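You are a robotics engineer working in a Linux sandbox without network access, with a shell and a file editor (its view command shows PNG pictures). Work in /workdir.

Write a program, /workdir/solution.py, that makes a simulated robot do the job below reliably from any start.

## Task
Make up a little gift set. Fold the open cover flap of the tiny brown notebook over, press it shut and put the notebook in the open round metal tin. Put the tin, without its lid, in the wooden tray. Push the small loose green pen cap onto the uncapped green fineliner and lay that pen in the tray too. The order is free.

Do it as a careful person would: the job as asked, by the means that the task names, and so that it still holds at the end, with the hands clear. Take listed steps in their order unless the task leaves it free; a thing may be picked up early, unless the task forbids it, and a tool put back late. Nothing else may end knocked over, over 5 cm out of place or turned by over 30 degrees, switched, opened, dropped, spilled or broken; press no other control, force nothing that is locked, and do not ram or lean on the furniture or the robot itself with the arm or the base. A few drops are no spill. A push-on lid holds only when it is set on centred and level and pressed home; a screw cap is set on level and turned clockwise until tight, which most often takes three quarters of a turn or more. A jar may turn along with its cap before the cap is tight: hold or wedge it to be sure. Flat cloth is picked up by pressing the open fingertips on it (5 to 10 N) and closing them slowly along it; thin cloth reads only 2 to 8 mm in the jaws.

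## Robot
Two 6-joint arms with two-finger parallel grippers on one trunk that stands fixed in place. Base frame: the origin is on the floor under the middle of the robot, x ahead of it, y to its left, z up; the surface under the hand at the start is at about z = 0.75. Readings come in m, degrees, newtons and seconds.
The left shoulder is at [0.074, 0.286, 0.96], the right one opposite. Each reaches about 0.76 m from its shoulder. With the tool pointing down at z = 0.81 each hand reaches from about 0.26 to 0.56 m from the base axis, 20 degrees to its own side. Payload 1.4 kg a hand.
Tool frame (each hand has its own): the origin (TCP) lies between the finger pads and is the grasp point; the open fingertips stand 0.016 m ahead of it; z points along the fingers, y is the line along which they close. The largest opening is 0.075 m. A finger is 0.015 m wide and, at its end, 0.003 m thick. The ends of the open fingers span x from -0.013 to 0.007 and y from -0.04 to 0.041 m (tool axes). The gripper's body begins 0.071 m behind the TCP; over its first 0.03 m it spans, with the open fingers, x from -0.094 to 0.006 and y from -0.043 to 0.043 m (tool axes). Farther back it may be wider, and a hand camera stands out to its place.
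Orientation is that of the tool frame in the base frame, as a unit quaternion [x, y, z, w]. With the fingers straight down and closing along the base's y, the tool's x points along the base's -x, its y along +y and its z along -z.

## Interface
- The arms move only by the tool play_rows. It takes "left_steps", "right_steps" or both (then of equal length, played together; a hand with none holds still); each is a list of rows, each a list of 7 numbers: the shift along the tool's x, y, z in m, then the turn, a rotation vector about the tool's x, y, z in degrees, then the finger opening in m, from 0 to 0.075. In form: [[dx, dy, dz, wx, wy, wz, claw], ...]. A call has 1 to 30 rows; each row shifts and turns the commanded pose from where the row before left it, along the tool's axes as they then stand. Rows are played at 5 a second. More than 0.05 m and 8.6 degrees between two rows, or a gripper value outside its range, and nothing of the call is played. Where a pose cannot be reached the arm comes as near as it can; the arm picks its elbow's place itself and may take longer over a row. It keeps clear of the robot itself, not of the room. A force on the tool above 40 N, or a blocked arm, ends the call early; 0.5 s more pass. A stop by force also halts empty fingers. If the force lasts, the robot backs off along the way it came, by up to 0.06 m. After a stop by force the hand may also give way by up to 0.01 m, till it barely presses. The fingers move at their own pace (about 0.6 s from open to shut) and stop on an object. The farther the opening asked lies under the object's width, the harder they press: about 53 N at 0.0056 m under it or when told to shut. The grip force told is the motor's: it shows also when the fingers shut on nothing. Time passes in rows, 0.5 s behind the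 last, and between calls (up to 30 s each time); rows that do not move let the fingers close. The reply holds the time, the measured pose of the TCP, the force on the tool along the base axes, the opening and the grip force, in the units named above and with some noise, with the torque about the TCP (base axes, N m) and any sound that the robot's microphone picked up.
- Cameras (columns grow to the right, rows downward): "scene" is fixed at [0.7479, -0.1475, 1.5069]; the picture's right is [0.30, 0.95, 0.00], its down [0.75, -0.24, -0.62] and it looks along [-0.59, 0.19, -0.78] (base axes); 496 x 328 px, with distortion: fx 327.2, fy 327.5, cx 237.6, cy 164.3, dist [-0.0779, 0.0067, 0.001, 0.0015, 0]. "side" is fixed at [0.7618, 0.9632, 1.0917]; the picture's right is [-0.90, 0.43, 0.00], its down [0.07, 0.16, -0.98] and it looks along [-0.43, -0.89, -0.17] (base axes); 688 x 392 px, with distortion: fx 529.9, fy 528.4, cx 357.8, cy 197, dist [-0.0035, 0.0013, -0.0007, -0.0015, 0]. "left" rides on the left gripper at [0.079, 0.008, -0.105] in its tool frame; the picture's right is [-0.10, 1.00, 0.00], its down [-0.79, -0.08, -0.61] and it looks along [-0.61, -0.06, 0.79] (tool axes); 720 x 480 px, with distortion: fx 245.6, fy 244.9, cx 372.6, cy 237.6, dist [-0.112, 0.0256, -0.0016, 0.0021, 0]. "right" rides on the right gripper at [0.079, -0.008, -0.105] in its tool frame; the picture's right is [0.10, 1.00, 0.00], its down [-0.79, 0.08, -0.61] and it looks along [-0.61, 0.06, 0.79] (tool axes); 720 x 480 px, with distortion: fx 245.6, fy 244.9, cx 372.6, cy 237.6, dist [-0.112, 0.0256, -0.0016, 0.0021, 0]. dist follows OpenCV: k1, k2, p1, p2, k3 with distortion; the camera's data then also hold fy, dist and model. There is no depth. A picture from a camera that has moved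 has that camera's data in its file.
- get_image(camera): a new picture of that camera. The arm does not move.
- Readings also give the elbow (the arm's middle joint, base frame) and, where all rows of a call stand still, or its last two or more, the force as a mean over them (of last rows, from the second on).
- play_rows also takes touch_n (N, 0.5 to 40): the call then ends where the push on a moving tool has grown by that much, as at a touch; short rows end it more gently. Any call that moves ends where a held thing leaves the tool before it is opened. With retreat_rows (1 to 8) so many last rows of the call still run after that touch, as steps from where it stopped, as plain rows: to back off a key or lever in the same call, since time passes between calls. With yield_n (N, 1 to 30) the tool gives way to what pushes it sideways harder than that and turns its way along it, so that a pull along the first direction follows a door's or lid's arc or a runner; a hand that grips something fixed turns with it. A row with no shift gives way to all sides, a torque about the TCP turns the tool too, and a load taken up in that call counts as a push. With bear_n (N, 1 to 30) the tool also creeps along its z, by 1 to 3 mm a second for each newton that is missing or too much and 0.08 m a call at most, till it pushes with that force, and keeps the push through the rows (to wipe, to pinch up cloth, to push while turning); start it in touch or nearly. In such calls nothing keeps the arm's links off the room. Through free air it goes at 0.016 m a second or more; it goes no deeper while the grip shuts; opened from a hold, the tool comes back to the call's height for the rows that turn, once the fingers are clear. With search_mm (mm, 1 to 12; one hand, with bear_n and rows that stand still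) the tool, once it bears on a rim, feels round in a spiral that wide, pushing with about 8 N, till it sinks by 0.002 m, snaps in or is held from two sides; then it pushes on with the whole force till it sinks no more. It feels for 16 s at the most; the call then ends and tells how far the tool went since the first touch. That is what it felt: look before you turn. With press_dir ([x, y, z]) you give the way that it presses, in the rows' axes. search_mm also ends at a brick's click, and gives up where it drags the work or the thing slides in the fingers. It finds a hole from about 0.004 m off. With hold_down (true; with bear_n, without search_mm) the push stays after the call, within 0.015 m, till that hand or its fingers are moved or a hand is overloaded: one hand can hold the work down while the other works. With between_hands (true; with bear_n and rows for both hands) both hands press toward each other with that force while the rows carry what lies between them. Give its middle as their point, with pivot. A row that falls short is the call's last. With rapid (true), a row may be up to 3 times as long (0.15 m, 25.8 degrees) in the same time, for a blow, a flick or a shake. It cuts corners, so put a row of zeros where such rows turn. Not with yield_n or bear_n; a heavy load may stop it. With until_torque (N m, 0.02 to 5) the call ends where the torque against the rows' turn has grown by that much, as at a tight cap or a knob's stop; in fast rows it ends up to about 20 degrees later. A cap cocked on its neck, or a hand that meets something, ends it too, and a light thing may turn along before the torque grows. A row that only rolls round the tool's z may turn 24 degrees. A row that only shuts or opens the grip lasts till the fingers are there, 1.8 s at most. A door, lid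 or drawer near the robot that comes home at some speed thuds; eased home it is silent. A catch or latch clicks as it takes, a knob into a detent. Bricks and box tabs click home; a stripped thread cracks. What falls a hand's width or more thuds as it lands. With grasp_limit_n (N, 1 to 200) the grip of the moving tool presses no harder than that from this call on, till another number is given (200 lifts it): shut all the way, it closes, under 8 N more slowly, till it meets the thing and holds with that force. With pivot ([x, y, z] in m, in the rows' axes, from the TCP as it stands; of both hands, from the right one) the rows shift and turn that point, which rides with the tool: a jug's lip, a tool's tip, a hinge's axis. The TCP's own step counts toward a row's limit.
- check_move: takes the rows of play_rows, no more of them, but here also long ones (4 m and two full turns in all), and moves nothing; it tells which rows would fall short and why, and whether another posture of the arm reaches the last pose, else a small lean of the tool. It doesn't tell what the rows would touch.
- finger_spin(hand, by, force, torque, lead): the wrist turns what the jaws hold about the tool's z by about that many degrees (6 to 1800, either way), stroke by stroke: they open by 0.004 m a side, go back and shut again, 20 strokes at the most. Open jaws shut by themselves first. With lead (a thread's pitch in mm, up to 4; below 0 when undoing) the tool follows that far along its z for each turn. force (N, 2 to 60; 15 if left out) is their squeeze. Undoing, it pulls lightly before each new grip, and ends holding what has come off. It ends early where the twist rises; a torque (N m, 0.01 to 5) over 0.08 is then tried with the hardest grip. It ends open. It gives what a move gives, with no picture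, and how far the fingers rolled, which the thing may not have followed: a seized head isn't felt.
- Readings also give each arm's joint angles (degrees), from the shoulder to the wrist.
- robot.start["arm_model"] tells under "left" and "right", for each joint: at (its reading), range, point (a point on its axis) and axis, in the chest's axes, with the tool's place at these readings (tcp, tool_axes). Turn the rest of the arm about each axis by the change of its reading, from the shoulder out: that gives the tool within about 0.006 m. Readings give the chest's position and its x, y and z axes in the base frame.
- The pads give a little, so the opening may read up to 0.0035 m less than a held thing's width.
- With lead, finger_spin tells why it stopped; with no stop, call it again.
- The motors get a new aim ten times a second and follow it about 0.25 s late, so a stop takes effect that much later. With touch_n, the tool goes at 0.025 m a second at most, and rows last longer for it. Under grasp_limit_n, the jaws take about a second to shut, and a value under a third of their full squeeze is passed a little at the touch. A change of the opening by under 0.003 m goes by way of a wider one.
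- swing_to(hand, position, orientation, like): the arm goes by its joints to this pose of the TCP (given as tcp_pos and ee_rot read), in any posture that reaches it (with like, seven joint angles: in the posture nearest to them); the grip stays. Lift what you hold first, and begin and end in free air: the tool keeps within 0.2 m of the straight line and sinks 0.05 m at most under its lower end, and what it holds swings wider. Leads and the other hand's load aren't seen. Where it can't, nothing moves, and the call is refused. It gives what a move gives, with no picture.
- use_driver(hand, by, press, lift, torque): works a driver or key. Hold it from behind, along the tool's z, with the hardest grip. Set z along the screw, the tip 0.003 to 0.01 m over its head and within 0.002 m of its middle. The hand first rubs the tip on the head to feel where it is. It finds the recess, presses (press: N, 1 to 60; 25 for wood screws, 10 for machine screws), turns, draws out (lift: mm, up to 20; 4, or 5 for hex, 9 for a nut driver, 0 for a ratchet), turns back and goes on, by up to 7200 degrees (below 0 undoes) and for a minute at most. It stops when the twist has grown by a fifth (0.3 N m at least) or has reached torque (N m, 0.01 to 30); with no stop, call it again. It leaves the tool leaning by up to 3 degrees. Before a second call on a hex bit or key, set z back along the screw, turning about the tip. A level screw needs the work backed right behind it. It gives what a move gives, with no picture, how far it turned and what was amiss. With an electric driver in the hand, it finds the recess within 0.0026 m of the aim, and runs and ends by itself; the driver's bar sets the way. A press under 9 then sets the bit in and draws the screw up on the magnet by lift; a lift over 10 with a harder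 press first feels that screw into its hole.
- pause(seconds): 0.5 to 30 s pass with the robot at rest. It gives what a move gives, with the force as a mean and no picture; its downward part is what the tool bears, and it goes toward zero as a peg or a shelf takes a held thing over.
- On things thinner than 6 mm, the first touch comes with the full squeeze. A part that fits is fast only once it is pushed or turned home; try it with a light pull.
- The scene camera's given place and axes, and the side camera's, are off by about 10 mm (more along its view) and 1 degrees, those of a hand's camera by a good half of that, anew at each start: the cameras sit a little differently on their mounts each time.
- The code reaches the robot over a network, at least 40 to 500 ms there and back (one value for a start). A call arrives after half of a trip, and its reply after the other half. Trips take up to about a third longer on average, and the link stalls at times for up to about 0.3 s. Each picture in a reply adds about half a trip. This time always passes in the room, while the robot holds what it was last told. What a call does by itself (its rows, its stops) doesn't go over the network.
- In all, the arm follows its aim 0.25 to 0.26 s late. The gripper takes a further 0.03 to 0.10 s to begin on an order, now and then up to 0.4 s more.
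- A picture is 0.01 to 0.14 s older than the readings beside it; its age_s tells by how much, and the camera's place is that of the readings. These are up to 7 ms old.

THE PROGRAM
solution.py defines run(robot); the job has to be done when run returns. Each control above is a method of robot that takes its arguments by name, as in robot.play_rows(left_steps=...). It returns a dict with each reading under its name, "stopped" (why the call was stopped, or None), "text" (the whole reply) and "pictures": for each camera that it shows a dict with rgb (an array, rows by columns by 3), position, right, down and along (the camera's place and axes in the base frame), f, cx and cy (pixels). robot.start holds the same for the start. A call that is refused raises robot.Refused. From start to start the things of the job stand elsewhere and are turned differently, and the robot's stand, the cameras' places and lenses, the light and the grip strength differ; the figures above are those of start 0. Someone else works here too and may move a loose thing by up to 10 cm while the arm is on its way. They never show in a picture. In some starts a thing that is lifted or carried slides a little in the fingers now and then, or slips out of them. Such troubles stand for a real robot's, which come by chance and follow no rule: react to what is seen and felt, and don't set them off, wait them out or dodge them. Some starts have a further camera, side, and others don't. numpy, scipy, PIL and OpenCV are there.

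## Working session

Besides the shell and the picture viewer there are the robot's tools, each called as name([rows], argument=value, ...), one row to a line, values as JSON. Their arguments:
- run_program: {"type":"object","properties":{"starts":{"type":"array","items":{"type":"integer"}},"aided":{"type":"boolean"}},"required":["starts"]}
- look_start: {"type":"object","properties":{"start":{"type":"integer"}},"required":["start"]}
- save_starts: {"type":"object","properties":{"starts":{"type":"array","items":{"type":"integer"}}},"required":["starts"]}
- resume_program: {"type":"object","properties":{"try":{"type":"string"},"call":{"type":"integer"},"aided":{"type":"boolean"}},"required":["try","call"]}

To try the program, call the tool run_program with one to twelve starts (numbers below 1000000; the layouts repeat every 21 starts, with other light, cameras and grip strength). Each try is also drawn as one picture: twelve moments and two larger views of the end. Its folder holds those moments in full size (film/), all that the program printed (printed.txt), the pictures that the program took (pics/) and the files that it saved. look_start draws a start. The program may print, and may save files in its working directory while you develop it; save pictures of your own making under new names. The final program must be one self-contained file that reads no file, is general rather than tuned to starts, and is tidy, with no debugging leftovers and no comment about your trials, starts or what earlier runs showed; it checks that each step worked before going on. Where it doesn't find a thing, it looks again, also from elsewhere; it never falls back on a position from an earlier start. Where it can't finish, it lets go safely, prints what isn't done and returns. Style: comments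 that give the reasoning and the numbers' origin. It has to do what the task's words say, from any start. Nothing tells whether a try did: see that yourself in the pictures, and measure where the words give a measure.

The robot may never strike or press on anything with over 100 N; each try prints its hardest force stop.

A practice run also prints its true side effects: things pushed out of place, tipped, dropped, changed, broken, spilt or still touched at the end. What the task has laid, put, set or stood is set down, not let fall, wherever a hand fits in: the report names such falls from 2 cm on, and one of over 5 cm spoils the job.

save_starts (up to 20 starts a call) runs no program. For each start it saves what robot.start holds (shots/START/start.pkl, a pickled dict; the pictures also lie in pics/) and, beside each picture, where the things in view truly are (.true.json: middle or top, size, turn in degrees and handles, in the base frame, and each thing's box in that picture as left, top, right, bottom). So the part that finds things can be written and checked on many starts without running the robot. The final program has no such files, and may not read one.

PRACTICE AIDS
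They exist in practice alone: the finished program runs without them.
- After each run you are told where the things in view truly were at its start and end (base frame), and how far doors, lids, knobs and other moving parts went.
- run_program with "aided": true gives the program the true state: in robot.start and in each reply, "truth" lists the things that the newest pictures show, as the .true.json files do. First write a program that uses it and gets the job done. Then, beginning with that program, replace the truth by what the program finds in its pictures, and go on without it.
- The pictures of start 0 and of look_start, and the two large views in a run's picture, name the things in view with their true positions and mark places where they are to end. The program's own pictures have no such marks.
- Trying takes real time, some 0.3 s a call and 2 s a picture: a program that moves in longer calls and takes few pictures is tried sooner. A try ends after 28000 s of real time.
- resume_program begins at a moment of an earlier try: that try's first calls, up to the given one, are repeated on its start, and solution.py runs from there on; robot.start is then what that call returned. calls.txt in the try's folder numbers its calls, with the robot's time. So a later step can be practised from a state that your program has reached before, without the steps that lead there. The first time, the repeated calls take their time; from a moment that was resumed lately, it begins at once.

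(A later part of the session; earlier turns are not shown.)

```bash
cd /workdir && sed -n 1200,1580p solution.py
```

```text
    return np.maximum(0, (0.008 - room) / 0.0025) ** 2


class Choices:
    """Poses to choose from, each with a cost."""

    def __init__(self, poses, costs=0.0):
        self.poses = np.reshape(poses, (-1, 4, 4))
        self.costs = np.broadcast_to(np.ravel(costs), len(self.poses))

    def best(self, count):
        order = np.argsort(self.costs)[:count]
        return Choices(self.poses[order], self.costs[order])


YAWS = np.radians(np.arange(0, 360, 15))
PITCHES = np.radians([-10, 0, 10, 20, 30, 40, 50])       # each 10 degrees add about 45 mm to the reach


def graded(grasps):
    """Grasps, the upright ones preferred: the more the fingers lean, the less of their tips touches."""
    grasps = np.array(grasps)
    return Choices(grasps, (np.arcsin(grasps[:, 2, 0]) / np.radians(25)) ** 2)


def from_above(kind, x, yaw, pitch):
    """The grasp across a thing's x axis with the fingers' lower corner on the desk."""
    return pose([x, kind.middle[1], 0.007 * max(0, np.sin(pitch)) - kind.rest], pointing_down(yaw, pitch))


class Handling:
    """How a thing is taken: the grasps, its width there, the opening to take it, how much wider
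    the jaws go to leave it, and the squeeze (N)."""

    def __init__(self, grasps, width, taking, leaving, squeeze):
        self.grasps, self.width, self.squeeze = graded(grasps), width, squeeze
        self.taking, self.leaving = taking, leaving

    def fits(self, opening):
        return -0.003 < opening - self.width < 0.005        # the pads give by up to 3 mm


def by_the_barrel(kind, *places):
    """Gripped at the first of these places along it, near its middle, unless another is much easier."""
    handling = Handling([from_above(kind, x, yaw, pitch) for x in places for yaw in (0, np.pi) for pitch in PITCHES],
                        2 * kind.rest, 0.026, 0.008, 200)
    handling.grasps.costs = handling.grasps.costs + 100 * np.abs(handling.grasps.poses[:, 0, 3] - places[0])
    return handling


# With its charm the notebook spans 68 mm along one diagonal, and the tin is 71 mm wide inside.
# So it goes in tilted, with the plain corner of that diagonal first.
DIAGONAL = unit(CHARM * [1, 1, 0])
BOOK_CENTRE = 0.0035 * DIAGONAL
BOOK_TILT = turn(np.radians(15) * np.cross(DIAGONAL, UP))

HANDLING = {
    BARE_PEN: by_the_barrel(BARE_PEN, -0.05, -0.02, -0.07, -0.09),
    CAPPED_PEN: by_the_barrel(CAPPED_PEN, -0.042, -0.025, -0.06, -0.08),
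    LOOSE_CAP: by_the_barrel(LOOSE_CAP, 0.013),
    # Across its width, which leaves the fingers room in the tin, and gently: its covers are card.
    # Upright fingers widen toward one side only, so they take it beside what will be the tin's middle.
    SHUT_BOOK: Handling([from_above(SHUT_BOOK, BOOK_CENTRE[0] + np.cos(yaw) * (0.015 * pitch - 0.005), yaw, pitch)
                         for yaw in (0, np.pi) for pitch in PITCHES], 2 * BOOK_HALF[1], 0.054, 0.010, 10),
    # The tin is wider than the jaws open: pinch its wall, with the tips clear of the notebook.
    TIN: Handling([pose(R=turn(UP * yaw)) @ pose([0.008 * pitch - 0.004, side * (TIN_RADIUS - TIN_WALL / 2), 0.015], pointing_down(0, pitch))
                   for yaw in YAWS for side in (-1, 1) for pitch in PITCHES], TIN_WALL, 0.019, 0.010, 200),
}


def book_places(desk):
    """Choices for the notebook: in the middle of the tin, any way round."""
    return Choices([desk.poses[TIN] @ pose(UP * TIN_FLOOR, turn(UP * yaw)) @ pose(-BOOK_CENTRE) for yaw in YAWS])


def tin_places(desk):
    """Choices for the tin: snug in a corner of the tray, or the pen would not fit beside it."""
    corner = TRAY_HALF - TRAY_WALL - TIN_RADIUS
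    places = np.array([desk.poses[WOODEN_TRAY] @ pose([*corner * (i, j), TRAY_FLOOR], turn(UP * yaw))
                       for i in (-1, 1) for j in (-1, 1) for yaw in YAWS])
    if CAPPED_PEN not in desk.poses:
        return Choices(places)
    return Choices(places, crowding(CAPPED_PEN.beside(apply(inverse(desk.poses[CAPPED_PEN]), places[:, :3, 3])) - TIN_RADIUS) / 4)


def pen_places(desk):
    """Choices for the pen: on the tray's floor, as far as can be from its walls and the tin. The hand
    may roll it a little about its axis to reach farther."""
    tray = desk.poses[WOODEN_TRAY]
    turns = np.array([pose(R=turn(UP * yaw)) @ pose(-CAPPED_PEN.middle * [1, 1, 0])
                      for yaw in np.radians(np.r_[-40:41:4, 140:221:4])])
    shifts = np.array([pose([x, y, TRAY_FLOOR + CAP_RADIUS])
                       for x in np.linspace(-0.03, 0.03, 21) for y in np.linspace(-0.039, 0.039, 27)])
    places = shifts[:, None] @ turns
    axis = carried(places, np.outer(np.linspace(-BARREL, CAP_LENGTH, 19), [1, 0, 0]))
    tin = desk.poses.get(TIN, np.eye(4))
    if not desk.holds(WOODEN_TRAY, tin[:3, 3]):     # keep the nearest corner for it
        tin = min(tin_places(desk).poses, key=lambda place: place[0, 3])
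    room = np.minimum(-WOODEN_TRAY.beside(axis) - TRAY_WALL, TIN.beside(apply(inverse(tin) @ tray, axis)))
    flat = Choices(tray @ places, 2 * crowding(room.min(axis=-1) - CAP_RADIUS)).best(150)
    rolls = np.radians([-40, -30, -20, -10, 0, 10, 20, 30, 40])
    return Choices(flat.poses[:, None] @ np.array([pose(R=turn([roll, 0, 0])) for roll in rolls]),
                   flat.costs[:, None] - flat.costs[0] + (rolls / np.radians(20)) ** 2)


def way_in(desk, kind, place):
    """The poses through which a thing goes to its place in the tin or the tray. The first is at the
    height at which it is carried, and from the one before the last it is lowered till it stands."""
    if kind is SHUT_BOOK:       # its low corner draws the light tin along, which leaves all the play to the charm
        return [place @ pose(along * DIAGONAL + UP * height, R) for along, height, R in (
            (0.005, 0.038, BOOK_TILT), (0.005, 0.022, BOOK_TILT), (-0.004, 0.020, BOOK_TILT),
            (-0.003, 0.012, np.eye(3)), (-0.0025, 0.0, np.eye(3)))]
    if kind is TIN:             # down well clear of the tray's walls, then close over its floor into the corner
        tray = desk.poses[WOODEN_TRAY]
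        outward = tray[:3, :3] @ (np.sign(apply(inverse(tray), place[:3, 3])) * [1, 1, 0])
        return [shifted(place, along * outward + UP * height)
                for along, height in ((-0.01, 0.03), (-0.01, 0.007), (0.003, 0.007), (0.002, 0.0))]
    return [shifted(place, UP * 0.033), place]


def placing_costs(desk, kind, arm, grasps, places):
    """What it costs to set a thing down: one row for each place, one column for each grasp."""
    cost = places.costs[:, None] + desk.cost(arm, places.poses[:, None] @ grasps, HANDLING[kind].width + 0.005, kind)
    if kind is SHUT_BOOK:
        cost += desk.cost(arm, places.poses[:, None] @ pose(UP * 0.03, BOOK_TILT) @ grasps, 0.0, kind)
    return cost


def ways_to(desk, kind, arms, places):
    """For each arm its grasps, each with the cost of the best place that it can bring the thing to."""
    grasps = HANDLING[kind].grasps
    return {arm: Choices(grasps.poses, grasps.costs + placing_costs(desk, kind, arm, grasps.poses, places).min(axis=0))
            for arm in arms}


def taking_costs(desk, kind, arm, grasps, places):
    """What it costs to take a thing up and go on: one row for each place, one column for each grasp."""
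    return grasps.costs + desk.cost(arm, places[:, None] @ grasps.poses, HANDLING[kind].taking, kind)


def cheapest(desk, kind, ways):
    """The cost, the arm and the grasp of the best of these ways from where the thing lies."""
    costs = {arm: taking_costs(desk, kind, arm, grasps, desk.poses[kind][None])[0] for arm, grasps in ways.items()}
    arm = min(costs, key=lambda arm: costs[arm].min())
    return costs[arm].min(), arm, ways[arm].poses[costs[arm].argmin()]


def stopovers(desk, kind, ways, near):
    """Choices of where to lay a thing on the mat so that one of these ways is open from there."""
    places = desk.free_places(kind, near)
    onward = [taking_costs(desk, kind, arm, grasps.best(40), places.poses).min(axis=1) for arm, grasps in ways.items()]
    return Choices(places.poses, places.costs + np.min(onward, axis=0)).best(200)


def filling_cost(desk, arms, place):
    """What it would cost to bring the notebook into the tin if that stood at this place."""
    desk = copy.copy(desk)
    desk.poses = {**desk.poses, TIN: pose(place)}
    return cheapest(desk, SHUT_BOOK, ways_to(desk, SHUT_BOOK, arms, book_places(desk)))[0]


# For capping, the right hand takes the pen and the left the cap, each with its camera on the side
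# where they meet. They then lean 30 degrees apart about the pen's axis, so that the cameras pass
# each other and see nib and mouth from two sides.
PEN_GRASP, CAP_GRASP = from_above(BARE_PEN, -0.04, np.pi, 0), from_above(LOOSE_CAP, 0.019, 0, 0)
PEN_LEAN, CAP_LEAN = (pose(R=turn([np.radians(angle), 0, 0])) for angle in (-30, 30))
FIRST_GAP = 0.036       # between shoulder and mouth while they are lined up: the nib and the clip just clear


def capping_place(desk, rig, tried):
    """Where the pen's shoulder is held for capping: easy for both arms, low over bare mat, and
    in other light than at the places that were tried in vain."""
    places = np.array([pose([x, y, TABLE + 0.048], turn(UP * yaw)) for x in np.arange(0.26, 0.5, 0.015)
                       for y in np.arange(-0.2, 0.15, 0.02) for yaw in np.radians(np.arange(180, 271, 5))])
    points = carried(places, np.outer(np.linspace(-BARREL, FIRST_GAP + CAP_LENGTH, 10), [1, 0, 0]))
    cost = crowding(desk.distance_to("edge", points).min(axis=1) / 5)
    cost += 0.3 * crowding(np.maximum(0, desk.bare_round(points, [BARE_PEN, LOOSE_CAP]).min(axis=1) / 2))
    cost += sum(3 * (np.linalg.norm((places - place)[:, :3, 3], axis=1) < 0.06) for place in tried)
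    # The cap runs straightest where the left arm's first joint alone moves it: across its reach.
    outward = unit(places[:, :2, 3] - rig.left.chain.shoulder[:2])
    cost += (np.sum(outward * places[:, :2, 0], axis=1) / 0.25) ** 2
    for gap in (FIRST_GAP + 0.02, 0.0, -0.06):     # under the push the commands lead the hands by 60 mm
        cost += desk.cost(rig.right, places @ pose([max(0, -gap), 0, 0]) @ PEN_LEAN @ PEN_GRASP, 0.02, BARE_PEN) / 2
        cost += desk.cost(rig.left, places @ pose([gap, 0, 0]) @ CAP_LEAN @ CAP_GRASP, 0.02, LOOSE_CAP) / 2
    return places[cost.argmin()]


# ---------------------------------------------------------------- looking

HOVER = 0.05            # an empty hand looks, and travels, this far over what it is going to touch
CARRY = 0.046           # a load's underside: 15 mm over the rim of the tin in the tray, for the arm's sag


def raised(T, by):
    return shifted(T, UP * by)


def differs(A, B, shift, angle):
    change = difference(A, B)
    return np.linalg.norm(change[:2]) > shift or np.linalg.norm(change[3:]) > np.radians(angle)


class Watcher:
    """Moves the empty hands about, and keeps the desk's record true by their pictures."""

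    def __init__(self, rig, desk):
        self.rig, self.desk = rig, desk
        self.latest = None, None        # the last picture of a search, and the readings that it goes with

    @staticmethod
    def rise(arm, height):
        if arm.pose[2, 3] < height - 0.008:
            arm.move(at_height(arm.pose, height), 0.06)

    def park(self, arm):
        if differs(arm.pose, parking_pose(arm), 0.03, 15):
            self.rise(arm, TABLE + 0.08)
            arm.move(parking_pose(arm))

    def make_way(self, arm, point):
        """Take a hand away from where the other is going to work. A load goes no farther than need be:
        with its camera each hand reaches 0.1 m round its fingers."""
        if not arm.load:
            self.park(arm)
        elif arm.sign * (arm.pose[1, 3] - point[1]) < 0.26:
            arm.move(shifted(arm.pose, [0, point[1] + 0.28 * arm.sign - arm.pose[1, 3], 0]), 0.1)

    def travel(self, arm, goal, opening):
        """Bring an empty hand to a pose, over everything on the way and with the other hand out of it."""
        self.make_way(self.rig.other(arm), goal[:3, 3])
        self.rise(arm, TABLE + HOVER)
        arm.opening = opening
        arm.move(goal, 0.15, rest=1)

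    def confirm(self, view, kind, known):
        """A thing that a picture shows where it was, or None. For that, a part of it is enough."""
        if kind is TIN:
            return next((one for one in tin_sightings(view, known[2, 3], 0.005, known) if one.score > 0.6), None)
        if kind in self.desk.riding_with(TIN):
            view = view.through(apply(self.desk.poses[TIN], (TIN_RADIUS - 0.002) * Rim.SPOKES + UP * TIN_HEIGHT))
        seen = track(view, kind, known, [0.01, 0.01, 0.0015, kind.roll, 0, 0.1])
        score = 0.73 if kind.colour == "green" else 0.8     # on a thin thing each pixel of blur counts
        return seen if seen and seen.score > score and seen.in_sight > (0.12 if kind is WOODEN_TRAY else 0.5) else None

    def sight(self, view, kind, known):
        """A thing as a picture shows it, or None. One that isn't where it was must be in full sight."""
        # The tin hides and mirrors what is near it, and the notebook has nearly the tray's colour.
        masked = {WOODEN_TRAY: (TIN, SHUT_BOOK), CAPPED_PEN: (TIN,)}.get(kind, ())
        in_front = [(one, self.desk.poses[one]) for one in masked if one in self.desk.poses]
        in_front = dict(in_front + [(arm.load, arm.load_pose) for arm in self.rig.arms if arm.load])
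        lumps = [lump for one, T in in_front.items() for lump in placed(one.shape, T)]
        view = view.behind(lumps + (placed(fingers(view.width), view.tool) if kind in (TIN, WOODEN_TRAY) else []))
        seen = known is not None and self.confirm(view, kind, known)
        if seen:
            return seen
        support = TABLE if known is None else known[2, 3] - kind.rest
        needed = 0.4 if kind is TIN else 0.65 if masked else 0.9        # part of a circle tells where all of it is
        return next((one for one in sightings(view, kind, support, 0.005) if one.in_sight > needed and
                     (known is None or np.linalg.norm(one.middle - apply(known, kind.middle)) < 0.22)), None)

    def plausible(self, seen):
        """The open notebook shows its white page, and the shut one does not. The tin's floor may look white, too."""
        if seen.kind is OPEN_BOOK:
            return seen.view.colours.white[tuple(seen.outline.patch.T[::-1])].mean() > 0.05
        return seen.kind is not SHUT_BOOK or self.desk.holds(TIN, seen.middle) or not page_beside(seen)

    def spot(self, view, *states):
        """Note where a picture shows a thing, and in which of its states; returns that state or None."""
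        known = self.desk.pose_of(states)
        seen = [one for one in (self.sight(view, kind, known) for kind in states) if one and self.plausible(one)]
        seen = max(seen, key=lambda one: one.score + 0.02 * (one.kind in self.desk.poses), default=None)
        if not seen:
            return None
        if seen.kind is TIN:
            self.desk.move(TIN, seen.pose)
        else:
            self.desk.poses[seen.kind] = seen.pose if known is None else known
            self.desk.note(seen.kind, seen.pose)
        for kind in set(states) - {seen.kind}:
            self.desk.poses.pop(kind, None)
        return seen.kind

    def look_at(self, point, height):
        """A picture of a place. The camera sees best what lies straight under it."""
        tools = np.array([pose([*point[:2], TABLE], pointing_down(yaw, pitch)) @ pose([-0.03, 0, -height])
                          for pitch in PITCHES for yaw in YAWS])
        costs = {arm: self.desk.cost(arm, tools, OPEN) + graded(tools).costs + np.linalg.norm(tools - arm.pose, axis=(1, 2))
                 + 5 * np.linalg.norm(arm.pose[:2, 3] - point[:2]) for arm in self.rig.arms}
        arm = min(costs, key=lambda arm: costs[arm].min())
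        if np.isfinite(costs[arm].min()):
            self.travel(arm, tools[costs[arm].argmin()], OPEN)
        return arm.look()

    def search(self, point):
        """Pictures of a place from near and from higher up, then of the whole desk."""
        if point is not None:
            view, reading = self.latest
            if reading is self.rig.reading and np.linalg.norm(view.camera[:2, 3] - point[:2]) < 0.13:
                yield view
            yield self.look_at(point, 0.10)
            yield self.look_at(point, 0.17)
        for arm in self.rig.arms:
            for goal in survey_poses(arm):
                self.rise(arm, TABLE + 0.08)
                self.travel(arm, goal, OPEN)
                yield arm.look()

    def find(self, *states):
        """Look for a thing, which may be in any of these states, till it is seen; returns its state."""
        if any(arm.load for arm in self.rig.arms):
            raise Trouble(f"the {states[0].name} is not where it was")
        if SHUT_BOOK in states and SHUT_BOOK in self.desk.riding_with(TIN):
            self.find(TIN)
        known = self.desk.pose_of(states)
        for view in self.search(None if known is None else apply(known, states[0].middle)):
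            self.latest = view, self.rig.reading
            state = self.spot(view, *states)
            if state:
                return state
        raise Trouble(f"the {states[0].name} is nowhere to be seen")


# ---------------------------------------------------------------- handling things

class Worker(Watcher):
    """Takes and sets down things."""

    def approach(self, kind, ways):
        """Bring the open fingers close over a thing by the cheapest way, following it if it was moved."""
        desk = self.desk
        for _ in range(5):
            cost, arm, grasp = cheapest(desk, kind, ways())
            if not np.isfinite(cost):
                raise Trouble(f"no hand can take the {kind.name} where it lies")
            planned = desk.poses[kind]
            self.travel(arm, raised(planned @ grasp, HOVER), HANDLING[kind].taking)
            if not self.spot(arm.look(), kind):
                self.find(kind)
            elif not differs(desk.poses[kind], planned, 0.015, 12):
                planned = desk.poses[kind]
                arm.reach(raised(planned @ grasp, 0.022), 0.003)
                if self.spot(arm.look(), kind) and not differs(desk.poses[kind], planned, 0.007, 10):
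                    return arm, grasp
        raise Trouble(f"the {kind.name} was not seen twice in one place")

    def take(self, kind, ways):
        """Pick a thing up; returns the arm that holds it."""
        arm, grasp = self.approach(kind, ways)
        goal = self.desk.poses[kind] @ grasp
        if arm.lower(goal, below=-0.001 if kind is TIN else 0.005) > 0.008:
            raise Trouble(f"the fingers met something on their way down to the {kind.name}")
        arm.grip(0.0, HANDLING[kind].squeeze)
        if not HANDLING[kind].fits(arm.width):
            raise Trouble(f"the fingers closed to {1000 * arm.width:.0f} mm, not on the {kind.name}")
        # The fingers have centred the thing between them; along them it is where it lay.
        lack = (arm.pose[:3, 3] - goal[:3, 3]) * [1, 1, kind is TIN]
        arm.load, arm.grasp = kind, grasp @ pose(lack @ goal[:3, :3] * [1, 0, 1])
        self.lift(arm)
        self.check_load(arm, arm.look())
        return arm

    def lift(self, arm):
        self.rise(arm, arm.pose[2, 3] + TABLE + CARRY + arm.load.rest - arm.load_pose[2, 3])

    @staticmethod
    def check_load(arm, view):
        """Feel that a load is still in the fingers, and see how it lies there. It can slide along
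        the pads and pivot between them. Of the cap too little shows for one camera."""
        kind = arm.load
        if not HANDLING[kind].fits(arm.width):
            raise Trouble(f"the {kind.name} has slipped in the fingers")
        if kind is LOOSE_CAP:
            return
        if kind is TIN:
            x, y, z = arm.grasp[:3, :3].T
            seen = Rim(view.in_frame(view.tool).behind(fingers(view.width))).settle(
                inverse(arm.grasp), np.array([[*0.008 * x, 0, 0, 0], [*0.008 * z, 0, 0, 0], [0, 0, 0, *0.2 * y]]))
        else:
            # One camera is unsure of depth and tilt: believe in a change of those only if it fits clearly better.
            slid, tilted = (track(view.in_frame(view.tool), kind, inverse(arm.grasp), [0.004, 0.001, depth, kind.roll, tilt, 0.02])
                            for depth, tilt in ((0, 0), (0.001, 0.03)))
```

```bash
cd /workdir && sed -n 1580,1950p solution.py
```

```text
                            for depth, tilt in ((0, 0), (0.001, 0.03)))
            seen = tilted if tilted and tilted.score > 0.05 + (slid.score if slid else 0.7) else slid
        if seen and seen.score > 0.45:
            arm.grasp = inverse(aimed(inverse(arm.grasp), seen.pose[:3, 3], seen.pose[:3, 0]) if kind.roll else seen.pose)

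    def carry(self, arm, choices, containers):
        """Bring a load over the best of the places that choices() gives, following the containers
        if they were moved; returns that place."""
        desk, kind = self.desk, arm.load
        for _ in range(4):
            places = choices()
            costs = placing_costs(desk, kind, arm, arm.grasp, places)[:, 0]
            if not np.isfinite(costs.min()):
                raise Trouble(f"the {arm.side} hand cannot bring the {kind.name} to its place")
            place = places.poses[costs.argmin()]
            self.make_way(self.rig.other(arm), place[:3, 3])
            self.lift(arm)
            arm.move(at_height(place, TABLE + CARRY + kind.rest) @ arm.grasp, 0.1, rest=1)
            view, before = arm.look(), dict(desk.poses)
            self.check_load(arm, view)
            if not containers:
                return place
            if not self.spot(view, containers[0]):
                raise Trouble(f"the {containers[0].name} is not where it was")
            for other in containers[1:]:
                self.spot(view, other)
            if not any(differs(desk.poses[one], before[one], 0.008, 5) for one in containers):
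                return desk.poses[containers[0]] @ inverse(before[containers[0]]) @ place
        raise Trouble(f"the {containers[0].name} was not seen twice in one place")

    def put(self, arm, choices, *containers):
        """Set a load down on the mat or in the first of these containers, and draw the hand back."""
        kind, place = arm.load, self.carry(arm, choices, containers)
        way = way_in(self.desk, kind, place) if containers else [raised(place, 0.033), place]
        arm.reach(way[0] @ arm.grasp)
        for step in way[1:-1]:
            arm.move(step @ arm.grasp, 0.02)
        short = arm.lower(way[-1] @ arm.grasp)
        if short > 0.6 * (containers[0].size[2] - TRAY_FLOOR if containers else TRAY_HEIGHT):     # on a rim
            if not containers:
                self.desk.note_clutter(apply(place, kind.footprint))
            raise Trouble(f"the {kind.name} met something {1000 * short:.0f} mm over its place")
        self.let_go(arm)

    def let_go(self, arm):
        kind, arm.load = arm.load, None
        self.desk.move(kind, arm.load_pose)
        arm.grip(min(OPEN, arm.width + HANDLING[kind].leaving))
        self.rise(arm, TABLE + HOVER + 0.01)

    def make_reachable(self, kind, ways):
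        """If none of these ways is good from where a thing lies, lay it where one is."""
        desk = self.desk
        direct = cheapest(desk, kind, ways())[0]
        if direct > 8:
            places = stopovers(desk, kind, ways(), apply(desk.poses[kind], kind.middle))
            detours = ways_to(desk, kind, self.rig.arms, places)
            if cheapest(desk, kind, detours)[0] + 4 < direct:
                self.put(self.take(kind, lambda: detours), lambda: places)

    def make_tin_handy(self):
        """If the notebook would go into the tin much more easily elsewhere, stand the tin there."""
        desk, arms = self.desk, self.rig.arms
        direct = filling_cost(desk, arms, desk.poses[TIN][:3, 3])
        if direct > 5:
            places = desk.free_places(TIN, desk.poses[TIN][:3, 3]).best(900)
            spots, which = np.unique(places.poses[:, :3, 3].round(4), axis=0, return_inverse=True)
            places.costs = places.costs + np.array([filling_cost(desk, arms, spot) for spot in spots])[which.ravel()]
            if places.costs.min() + 2 < direct:
                ways = ways_to(desk, TIN, arms, places.best(120))
                self.put(self.take(TIN, lambda: ways), lambda: places)
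                self.find(TIN)

    def lies_in(self, kind, container):
        self.find(container)
        self.find(kind)
        return self.desk.inside(kind, container)

    def bring(self, kind, choices, *containers):
        """Put a thing into the first of these containers, and see that it is there. Tells whether it had to be moved."""
        def ways():
            return ways_to(self.desk, kind, self.rig.arms, choices(self.desk))

        if self.lies_in(kind, containers[0]):
            return False
        if containers[0] is TIN:
            self.make_tin_handy()
        self.make_reachable(kind, ways)
        self.put(self.take(kind, ways), lambda: choices(self.desk), *containers)
        if not self.lies_in(kind, containers[0]):
            raise Trouble(f"the {kind.name} has not come to lie in the {containers[0].name}")
        return True

    def free_hand(self, arm, choosy):
        """After trouble: set a load down, on the bare mat or else just where it is, let go and rise."""
        desk, kind = self.desk, arm.load
        if kind and choosy and HANDLING[kind].fits(arm.width):
            self.put(arm, lambda: desk.free_places(kind, apply(arm.load_pose, kind.middle)))
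        elif kind and arm.width > 0.001:
            arm.lower(shifted(arm.pose, UP * (TABLE + kind.rest - arm.load_pose[2, 3])))
        if arm.load:
            self.let_go(arm)
        elif arm.opening < arm.width - 0.001:
            arm.grip(min(OPEN, arm.width + 0.01))
        self.rise(arm, TABLE + HOVER + 0.01)


# ---------------------------------------------------------------- capping

ON_AXIS = 0.0015        # near enough: the nib's cone guides the mouth from twice as far off

# The cap snaps home only within about 6 degrees of straight. Under the push the fingers give and the
# joint sags, so the cap's far end is first aimed a little low, then round about. Sideways and up, in degrees.
BENDS = [(0, -1.5), (0, -6), (0, 3), (4, -1.5), (-4, -1.5)]


def crossing(seen, point):
    """Where the rays to one point of a thing meet. One camera alone is unsure of the depth."""
    origins = [one.view.camera[:3, 3] for one in seen]
    rays = [unit(apply(one.pose, point) - origin) for one, origin in zip(seen, origins)]
    across = [np.eye(3) - np.outer(ray, ray) for ray in rays]
    return np.linalg.solve(sum(across), sum(A @ origin for A, origin in zip(across, origins)))


class Capping:
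    """The right hand holds the pen, with its shoulder at place; the left brings the cap."""

    def __init__(self, rig, place):
        self.rig, self.left, self.right = rig, rig.left, rig.right
        self.place, self.axis = place, place[:3, 0]

    @property
    def mouth(self):
        """Where the cap's mouth is, in the pen's frame."""
        return apply(inverse(self.right.load_pose), self.left.load_pose[:3, 3])

    @property
    def lead(self):
        """How far the left hand's command lies beyond it, toward the pen."""
        return (self.left.read - self.left.command)[:3, 3] @ self.axis

    def cap_at(self, gap):
        """The left hand's pose with the cap on the pen's axis, this far short of home."""
        pen = self.right.load_pose
        return aimed(self.place @ CAP_LEAN, apply(pen, [gap, 0, 0]), pen[:3, 0]) @ self.left.grasp

    def stand_by(self):
        """Hold the cap where the two cameras can turn past each other."""
        self.left.move(self.place @ pose([FIRST_GAP + 0.005, -0.06, 0]) @ CAP_LEAN @ self.left.grasp, 0.1)

    def measure(self, count):
        """See with both cameras how pen and cap lie in the fingers. The short cap's direction shows no
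        better than it is known from taking it, so it is the mean of that and of all count measures."""
        views = [arm.look() for arm in self.rig.arms]
        for view in views:
            view.balance(view.rgb[:220, 280:470])       # ahead of the fingers, in the shade of both hands
        for arm, marks, weight in ((self.right, (-0.03, 0.02), 1), (self.left, (0.0, 0.025), 1 / (1 + count))):
            guess = arm.load_pose
            seen = [track(view, arm.load, guess, [0.004, 0.004, 0.004, arm.load.roll, 0.05, 0.05], 0.35) for view in views]
            if not all(seen):
                raise Trouble(f"the {arm.load.name} is not to be seen in the {arm.side} hand")
            near, far = (crossing(seen, [x, 0, 0]) for x in marks)
            axis = unit(weight * unit(far - near) + (1 - weight) * guess[:3, 0])
            arm.grasp = inverse(aimed(guess, near - marks[0] * axis, axis)) @ arm.pose

    def line_up(self):
        self.stand_by()
        self.right.reach(self.place @ PEN_LEAN @ self.right.grasp, 0.003)
        self.left.reach(self.cap_at(FIRST_GAP + 0.004), 0.002, 0.05)
        for count in range(1, 7):
            self.measure(count)
            if np.linalg.norm(self.mouth[1:]) < ON_AXIS:
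                return
            self.left.reach(self.cap_at(FIRST_GAP), 0.001)
        raise Trouble("the cap could not be lined up with the pen")

    def slide_on(self):
        """Feed the cap over the nib in small steps. Till the nib is inside, it waits while it is off the axis."""
        for _ in range(45):
            gap = self.mouth[0]
            if gap < 0.004 or self.lead > 0.015:        # 2.5 N: more than it takes to slide
                break
            step = 0.003 * (gap < NIB - 0.003 or np.linalg.norm(self.mouth[1:]) < ON_AXIS)
            self.left.play([self.left.nudged(self.cap_at(gap - step), gap > 0.015)])
        if self.mouth[0] > 0.008:
            raise Trouble("the cap did not slide over the nib")

    def press(self, step, done, bend=(0, 0)):
        """Push the hands together, by so many newtons more each time, till done() holds; tells whether it does.
        The soft wrists would buckle, so each step also brings both back onto the axis."""
        cap, direction = self.left.load_pose, self.right.load_pose[:3, 0] + self.place[:3, 1:3] @ np.radians(bend)
        pen_hand, cap_hand = self.right.pose, aimed(cap, cap[:3, 3], unit(direction)) @ self.left.grasp
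        for _ in range(9):
            along = (self.left.pose - cap_hand - self.right.pose + pen_hand)[:3, 3] @ self.axis
            goals = {self.right: pen_hand, self.left: shifted(cap_hand, along * self.axis)}
            self.rig.play({arm: arm.rows_through([arm.pushing(arm.nudged(goal, False), -arm.sign * share * step * self.axis)
                                                  for share in (1 / 3, 2 / 3, 1)]) for arm, goal in goals.items()})
            if done():
                break
        finished = done()
        self.ease()
        return finished

    def push_home(self):
        self.rig.sounds = ""
        if not any(self.press(1.5, lambda: "snap" in self.rig.sounds, bend) for bend in BENDS):     # it takes about 10 N
            raise Trouble("the cap did not snap home")

    def ease(self):
        self.rig.play({arm: arm.rows_through(arm.easing()) for arm in self.rig.arms})

    def part(self):
        """Take the cap back off, so that each hand can lay its load down."""
        self.rig.regain()
        self.ease()
        if np.linalg.norm(self.mouth[1:]) < 0.03:
            if self.mouth[0] < NIB:
                self.press(-1.0, lambda: self.mouth[0] > NIB)
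            self.left.move(self.cap_at(FIRST_GAP + 0.005), 0.03)
            self.stand_by()


# ---------------------------------------------------------------- the job

# The way of the shut fingertips in the notebook's frame: y, z (m) and their lean (degrees). They reach
# under the cover and push it upright. Then they lean over its free edge and come down with it:
# the long lever and the downward rub keep the light notebook from sliding away.
FOLD = [(-0.058, 0.023, 35), (-0.028, 0.023, 30), (-0.019, 0.025, -5), (-0.010, 0.024, -20), (-0.001, 0.019, -20),
        (0.005, 0.014, -10)]


def fingertip_strokes(way, yaws):
    """The poses along a way of the shut fingertips, for each way to hold the hand."""
    return np.array([[pose([0, y, z], turn([np.radians(lean), 0, 0]) @ pointing_down(yaw, pitch)) @ pose([-0.003, 0, 0])
                      for y, z, lean in way] for yaw in yaws for pitch in PITCHES])


class Job(Worker):
    def __init__(self, rig, desk):
        super().__init__(rig, desk)
        self.cover_pressed, self.capping_places = False, []

    def over_cover(self, kind, strokes):
        """Bring shut fingers over where the best of these strokes begins; returns the arm and that stroke."""
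        desk = self.desk
        for _ in range(4):
            book = desk.poses[kind]
            costs = {arm: desk.cost(arm, book @ strokes, 0.0, kind).max(axis=1) + graded(strokes[:, -1]).costs
                     + 0.3 * np.linalg.norm(book @ strokes[:, 0] - arm.pose, axis=(1, 2)) for arm in self.rig.arms}
            arm = min(costs, key=lambda arm: costs[arm].min())
            if not np.isfinite(costs[arm].min()):
                raise Trouble("no hand can get at the notebook's cover")
            stroke = strokes[costs[arm].argmin()]
            self.travel(arm, raised(book @ stroke[0], HOVER), 0.0)
            if not self.spot(arm.look(), kind):
                self.find(kind)
            elif not differs(desk.poses[kind], book, 0.015, 12):
                return arm, desk.poses[kind] @ stroke
        raise Trouble("the notebook was not seen twice in one place")

    def stroke_cover(self, kind, strokes, force):
        """Go through a stroke, then press the cover down."""
        arm, stroke = self.over_cover(kind, strokes)
        arm.reach(stroke[0], 0.002)
        for step in stroke[1:]:
            arm.move(step, 0.03)
        arm.lower(at_height(stroke[-1], self.desk.poses[kind][2, 3] + BOOK_TOP), press=force)
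        self.rise(arm, TABLE + HOVER + 0.01)

    def cap_pen(self):
        desk, left, right = self.desk, self.rig.left, self.rig.right
        ways = {BARE_PEN: lambda: {right: Choices(PEN_GRASP)}, LOOSE_CAP: lambda: {left: Choices(CAP_GRASP)}}
        self.find(LOOSE_CAP)
        for kind in (BARE_PEN, LOOSE_CAP):
            self.make_reachable(kind, ways[kind])
        self.capping_places.append(capping_place(desk, self.rig, self.capping_places))
        capping = Capping(self.rig, self.capping_places[-1])
        self.take(BARE_PEN, ways[BARE_PEN])
        right.move(capping.place @ PEN_LEAN @ right.grasp, 0.1)
        self.check_load(right, right.look())
        self.take(LOOSE_CAP, ways[LOOSE_CAP])
        try:
            capping.line_up()
            capping.slide_on()
            capping.push_home()
        except Trouble:
            capping.part()
            raise
        capping.ease()
        left.load, right.load = None, CAPPED_PEN
        del desk.poses[BARE_PEN], desk.poses[LOOSE_CAP]
        left.grip(0.04)
        left.move(left.pose @ pose([-0.02, 0, -0.05]), 0.05)
        left.move(shifted(left.pose, capping.place[:3, :3] @ [0, -0.1, 0.02]))
        onward = ways_to(desk, CAPPED_PEN, self.rig.arms, pen_places(desk))
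        places = stopovers(desk, CAPPED_PEN, onward, apply(capping.place, CAPPED_PEN.middle))
        self.put(right, lambda: places)

    def pack_notebook(self):
        if self.find(OPEN_BOOK, SHUT_BOOK) is OPEN_BOOK:
            self.stroke_cover(OPEN_BOOK, fingertip_strokes(FOLD, (0, np.pi)), 5)
            if self.find(SHUT_BOOK, OPEN_BOOK) is OPEN_BOOK:
                raise Trouble("the notebook's cover is still open")
        if self.bring(SHUT_BOOK, book_places, TIN):
            self.cover_pressed = False
        self.bring(TIN, tin_places, WOODEN_TRAY)
        if not self.cover_pressed:      # rubbing down the tin's wall may have lifted the cover by a few degrees
            self.stroke_cover(SHUT_BOOK, fingertip_strokes([(0.006, 0.016, 0)], YAWS), 3)
            self.cover_pressed = True

    def pack_pen(self):
        self.find(WOODEN_TRAY)
        if self.find(BARE_PEN, CAPPED_PEN) is BARE_PEN:
            self.cap_pen()
            if self.find(BARE_PEN, CAPPED_PEN) is BARE_PEN:
                raise Trouble("the cap has not stayed on the pen")
        self.bring(CAPPED_PEN, pen_places, WOODEN_TRAY, *[TIN] * (TIN in self.desk.poses))

    def free_hands(self):
        for arm in self.rig.arms:
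            for choosy in (True, True, True, False, False):
                try:
                    self.rig.regain()
                    self.free_hand(arm, choosy)
                    break
                except Trouble as trouble:
                    print(f"While freeing the {arm.side} hand: {trouble}.")

    def persist(self, part, tries):
        """Go at a part of the job till it is done. Each go begins by looking how far it has got.
        Returns None, or the trouble that was too much."""
        last = None
        for _ in range(tries):
            try:
                return part()
            except Trouble as trouble:
                last = trouble
                print(f"Setback: {trouble}.")
                self.free_hands()
        return last

    def complete(self):
        parts = {"the shut notebook in the tin, in the tray": self.pack_notebook,
                 "the capped pen in the tray": self.pack_pen}
        for tries in (7, 3):        # the second round sees that all still holds, and mends what does not
            troubles = {name: self.persist(part, tries) for name, part in parts.items()}
        for arm in self.rig.arms:
            self.persist(lambda: self.park(arm), 3)
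        for name, trouble in troubles.items():
            print(f"Not done: {name}; {trouble}." if trouble else f"Done: {name}.")


def take_bearings(rig):
    """Calibrate the arms and map the desk. If one survey gives too little to go by, a second is added."""
    views = []
    for _ in range(2):
        views += survey(rig)
        if calibrate(rig.arms, views) > 15 * Errors.COUNT:      # pairs of rays that meet: several for each unknown
            return Desk(views)
    raise Trouble("the hands' pictures do not agree on the desk")


def run(robot):
    rig = Rig(robot)
    try:
        desk = take_bearings(rig)
    except Trouble as trouble:
        print(f"Not done: any of the job; {trouble}.")
        return
    Job(rig, desk).complete()
```

```bash
cd /workdir && cp -r src src_v5 && awk 'length>120 {print FILENAME":"FNR": "$0}' src/[0a-hz]_*.py | grep -v DEV; grep -n -A6 "def look(self)" src/c_arm.py; cat tools/final.py; cat tools/ed.py
```

```text
src/a_vision.py:61:         self.mat = (blue > 1.16 * red + 0.05) & (blue > 0.98 * green) & ~self.green     # bluer than the fingers that it tints
src/b_afind.py:108:     strips = np.array([[(x, side * y, BOOK_TOP) for x in (-0.012, 0, 0.012) for y in (0.026, 0.031, 0.036)] for side in (-1, 1)])
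src/b_afind.py:176:         floor = Colours(sample(view.values, view.pixels(apply(seen.pose, 0.7 * TIN_RADIUS * Rim.SPOKES + UP * TIN_HEIGHT))))
src/c_arm.py:82:         gap = np.minimum(gap_to_robot(self.chain.tools(q[possible])), gap_to_robot(tools[possible]) + 0.015) - self.wariness
src/c_arm.py:107:         count = int(max(np.linalg.norm((end - start)[:3, 3]) / (0.2 * speed), sweep / np.radians(7))) + 1    # 0.2 s a row
src/c_arm.py:110:             T = pose((start + share * (end - start))[:3, 3], self.chain.tools(q_start + share * (q_end - q_start))[:3, :3])
src/d_plan.py:68:             self.maps["clutter"] = np.minimum(self.maps["clutter"], np.linalg.norm((self.grid - point)[..., :2], axis=-1))
src/d_plan.py:80:         """Whether a thing lies within a container's walls, as near as pictures tell: the tin to 4 mm, smaller things to 7."""
src/d_plan.py:142:             camera = carried(tools[possible], CAMERA).mean(axis=-2)     # behind x = 0.2 the robot's plate is in its view
src/d_plan.py:149:                            for x in np.arange(0.24, 0.55, 0.02) for y in np.arange(-0.24, 0.25, 0.02) for yaw in YAWS[::2]])
src/d_plan.py:224:     TIN: Handling([pose(R=turn(UP * yaw)) @ pose([0.008 * pitch - 0.004, side * (TIN_RADIUS - TIN_WALL / 2), 0.015], pointing_down(0, pitch))
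src/d_plan.py:241:     return Choices(places, crowding(CAPPED_PEN.beside(apply(inverse(desk.poses[CAPPED_PEN]), places[:, :3, 3])) - TIN_RADIUS) / 4)
src/f_job.py:101:         costs = {arm: self.desk.cost(arm, tools, OPEN) + graded(tools).costs + np.linalg.norm(tools - arm.pose, axis=(1, 2))
src/f_job.py:197:             slid, tilted = (track(view.in_frame(view.tool), kind, inverse(arm.grasp), [0.004, 0.001, depth, kind.roll, tilt, 0.02])
src/f_job.py:202:             arm.grasp = inverse(aimed(inverse(arm.grasp), seen.pose[:3, 3], seen.pose[:3, 0]) if kind.roll else seen.pose)
src/f_job.py:283:         """Put a thing into the first of these containers, and see that it is there. Tells whether it had to be moved."""
src/g_steps.py:52:             seen = [track(view, arm.load, guess, [0.004, 0.004, 0.004, arm.load.roll, 0.05, 0.05], 0.35) for view in views]
src/g_steps.py:91:             self.rig.play({arm: arm.rows_through([arm.pushing(arm.nudged(goal, False), -arm.sign * share * step * self.axis)
src/g_steps.py:102:         if not any(self.press(1.5, lambda: "snap" in self.rig.sounds, bend) for bend in BENDS):     # it takes about 10 N
188:    def look(self):
189-        view = View(self.rig.robot.get_image(camera=self.side)["pictures"][self.side], self)
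190-        DEV_view(view)
191-        return view
192-
193-
194-class Rig:
import glob,re,ast,builtins
S=''.join(open(f).read() for f in sorted(glob.glob('/workdir/src/?_*.py')))
out=[]
for l in S.split('\n'):
    if l.strip().startswith('DEV'): continue
    out.append(re.sub(r'; DEV.*$','',l))
S='\n'.join(out); assert 'DEV' not in S
tree=ast.parse(S); open('/workdir/solution.py','w').write(S); open('/workdir/final.py','w').write(S)
loads={n.id for n in ast.walk(tree) if isinstance(n,ast.Name) and isinstance(n.ctx,ast.Load)}|{n.attr for n in ast.walk(tree) if isinstance(n,ast.Attribute) and isinstance(n.ctx,ast.Load)}
defs={n.name for n in ast.walk(tree) if isinstance(n,(ast.FunctionDef,ast.ClassDef))}|{n.id for n in ast.walk(tree) if isinstance(n,ast.Name) and isinstance(n.ctx,ast.Store)}|{n.attr for n in ast.walk(tree) if isinstance(n,ast.Attribute) and isinstance(n.ctx,ast.Store)}
print('unused',sorted(defs-loads-{'_','__init__','run'}))
for f in ast.walk(tree):
    if isinstance(f,ast.FunctionDef):
        st={n.id for n in ast.walk(f) if isinstance(n,ast.Name) and isinstance(n.ctx,ast.Store)}|{a.arg for a in f.args.args}; ld={n.id for n in ast.walk(f) if isinstance(n,ast.Name) and isinstance(n.ctx,ast.Load)}
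        if st-ld-{'_','self'}: print('unused local',f.name,st-ld-{'_','self'})
args={a.arg for f in ast.walk(tree) if isinstance(f,ast.arguments) for a in f.args+[x for x in(f.vararg,f.kwarg) if x]}|{h.name for h in ast.walk(tree) if isinstance(h,ast.ExceptHandler)}|{(a.asname or a.name) for i in ast.walk(tree) if isinstance(i,(ast.Import,ast.ImportFrom)) for a in i.names}
print('undefined',{n.id for n in ast.walk(tree) if isinstance(n,ast.Name)}-defs-args-set(dir(builtins)))
print(len(out),'lines; longer than 120:',sum(len(l)>120 for l in out),'max',max(map(len,out)))
class F:
    def __init__(s,n): s.p='/workdir/src/'+n.removesuffix('.py')+'.py'; s.s=open(s.p).read()
    def r(s,a,b):
        assert s.s.count(a)==1,(s.s.count(a),a); s.s=s.s.replace(a,b); s.w(); return s
    def between(s,a,b,new):
        i=s.s.index(a); j=s.s.index(b,i) if b else len(s.s); s.s=s.s[:i]+new+s.s[j:]; s.w(); return s
    def w(s): open(s.p,'w').write(s.s)
```

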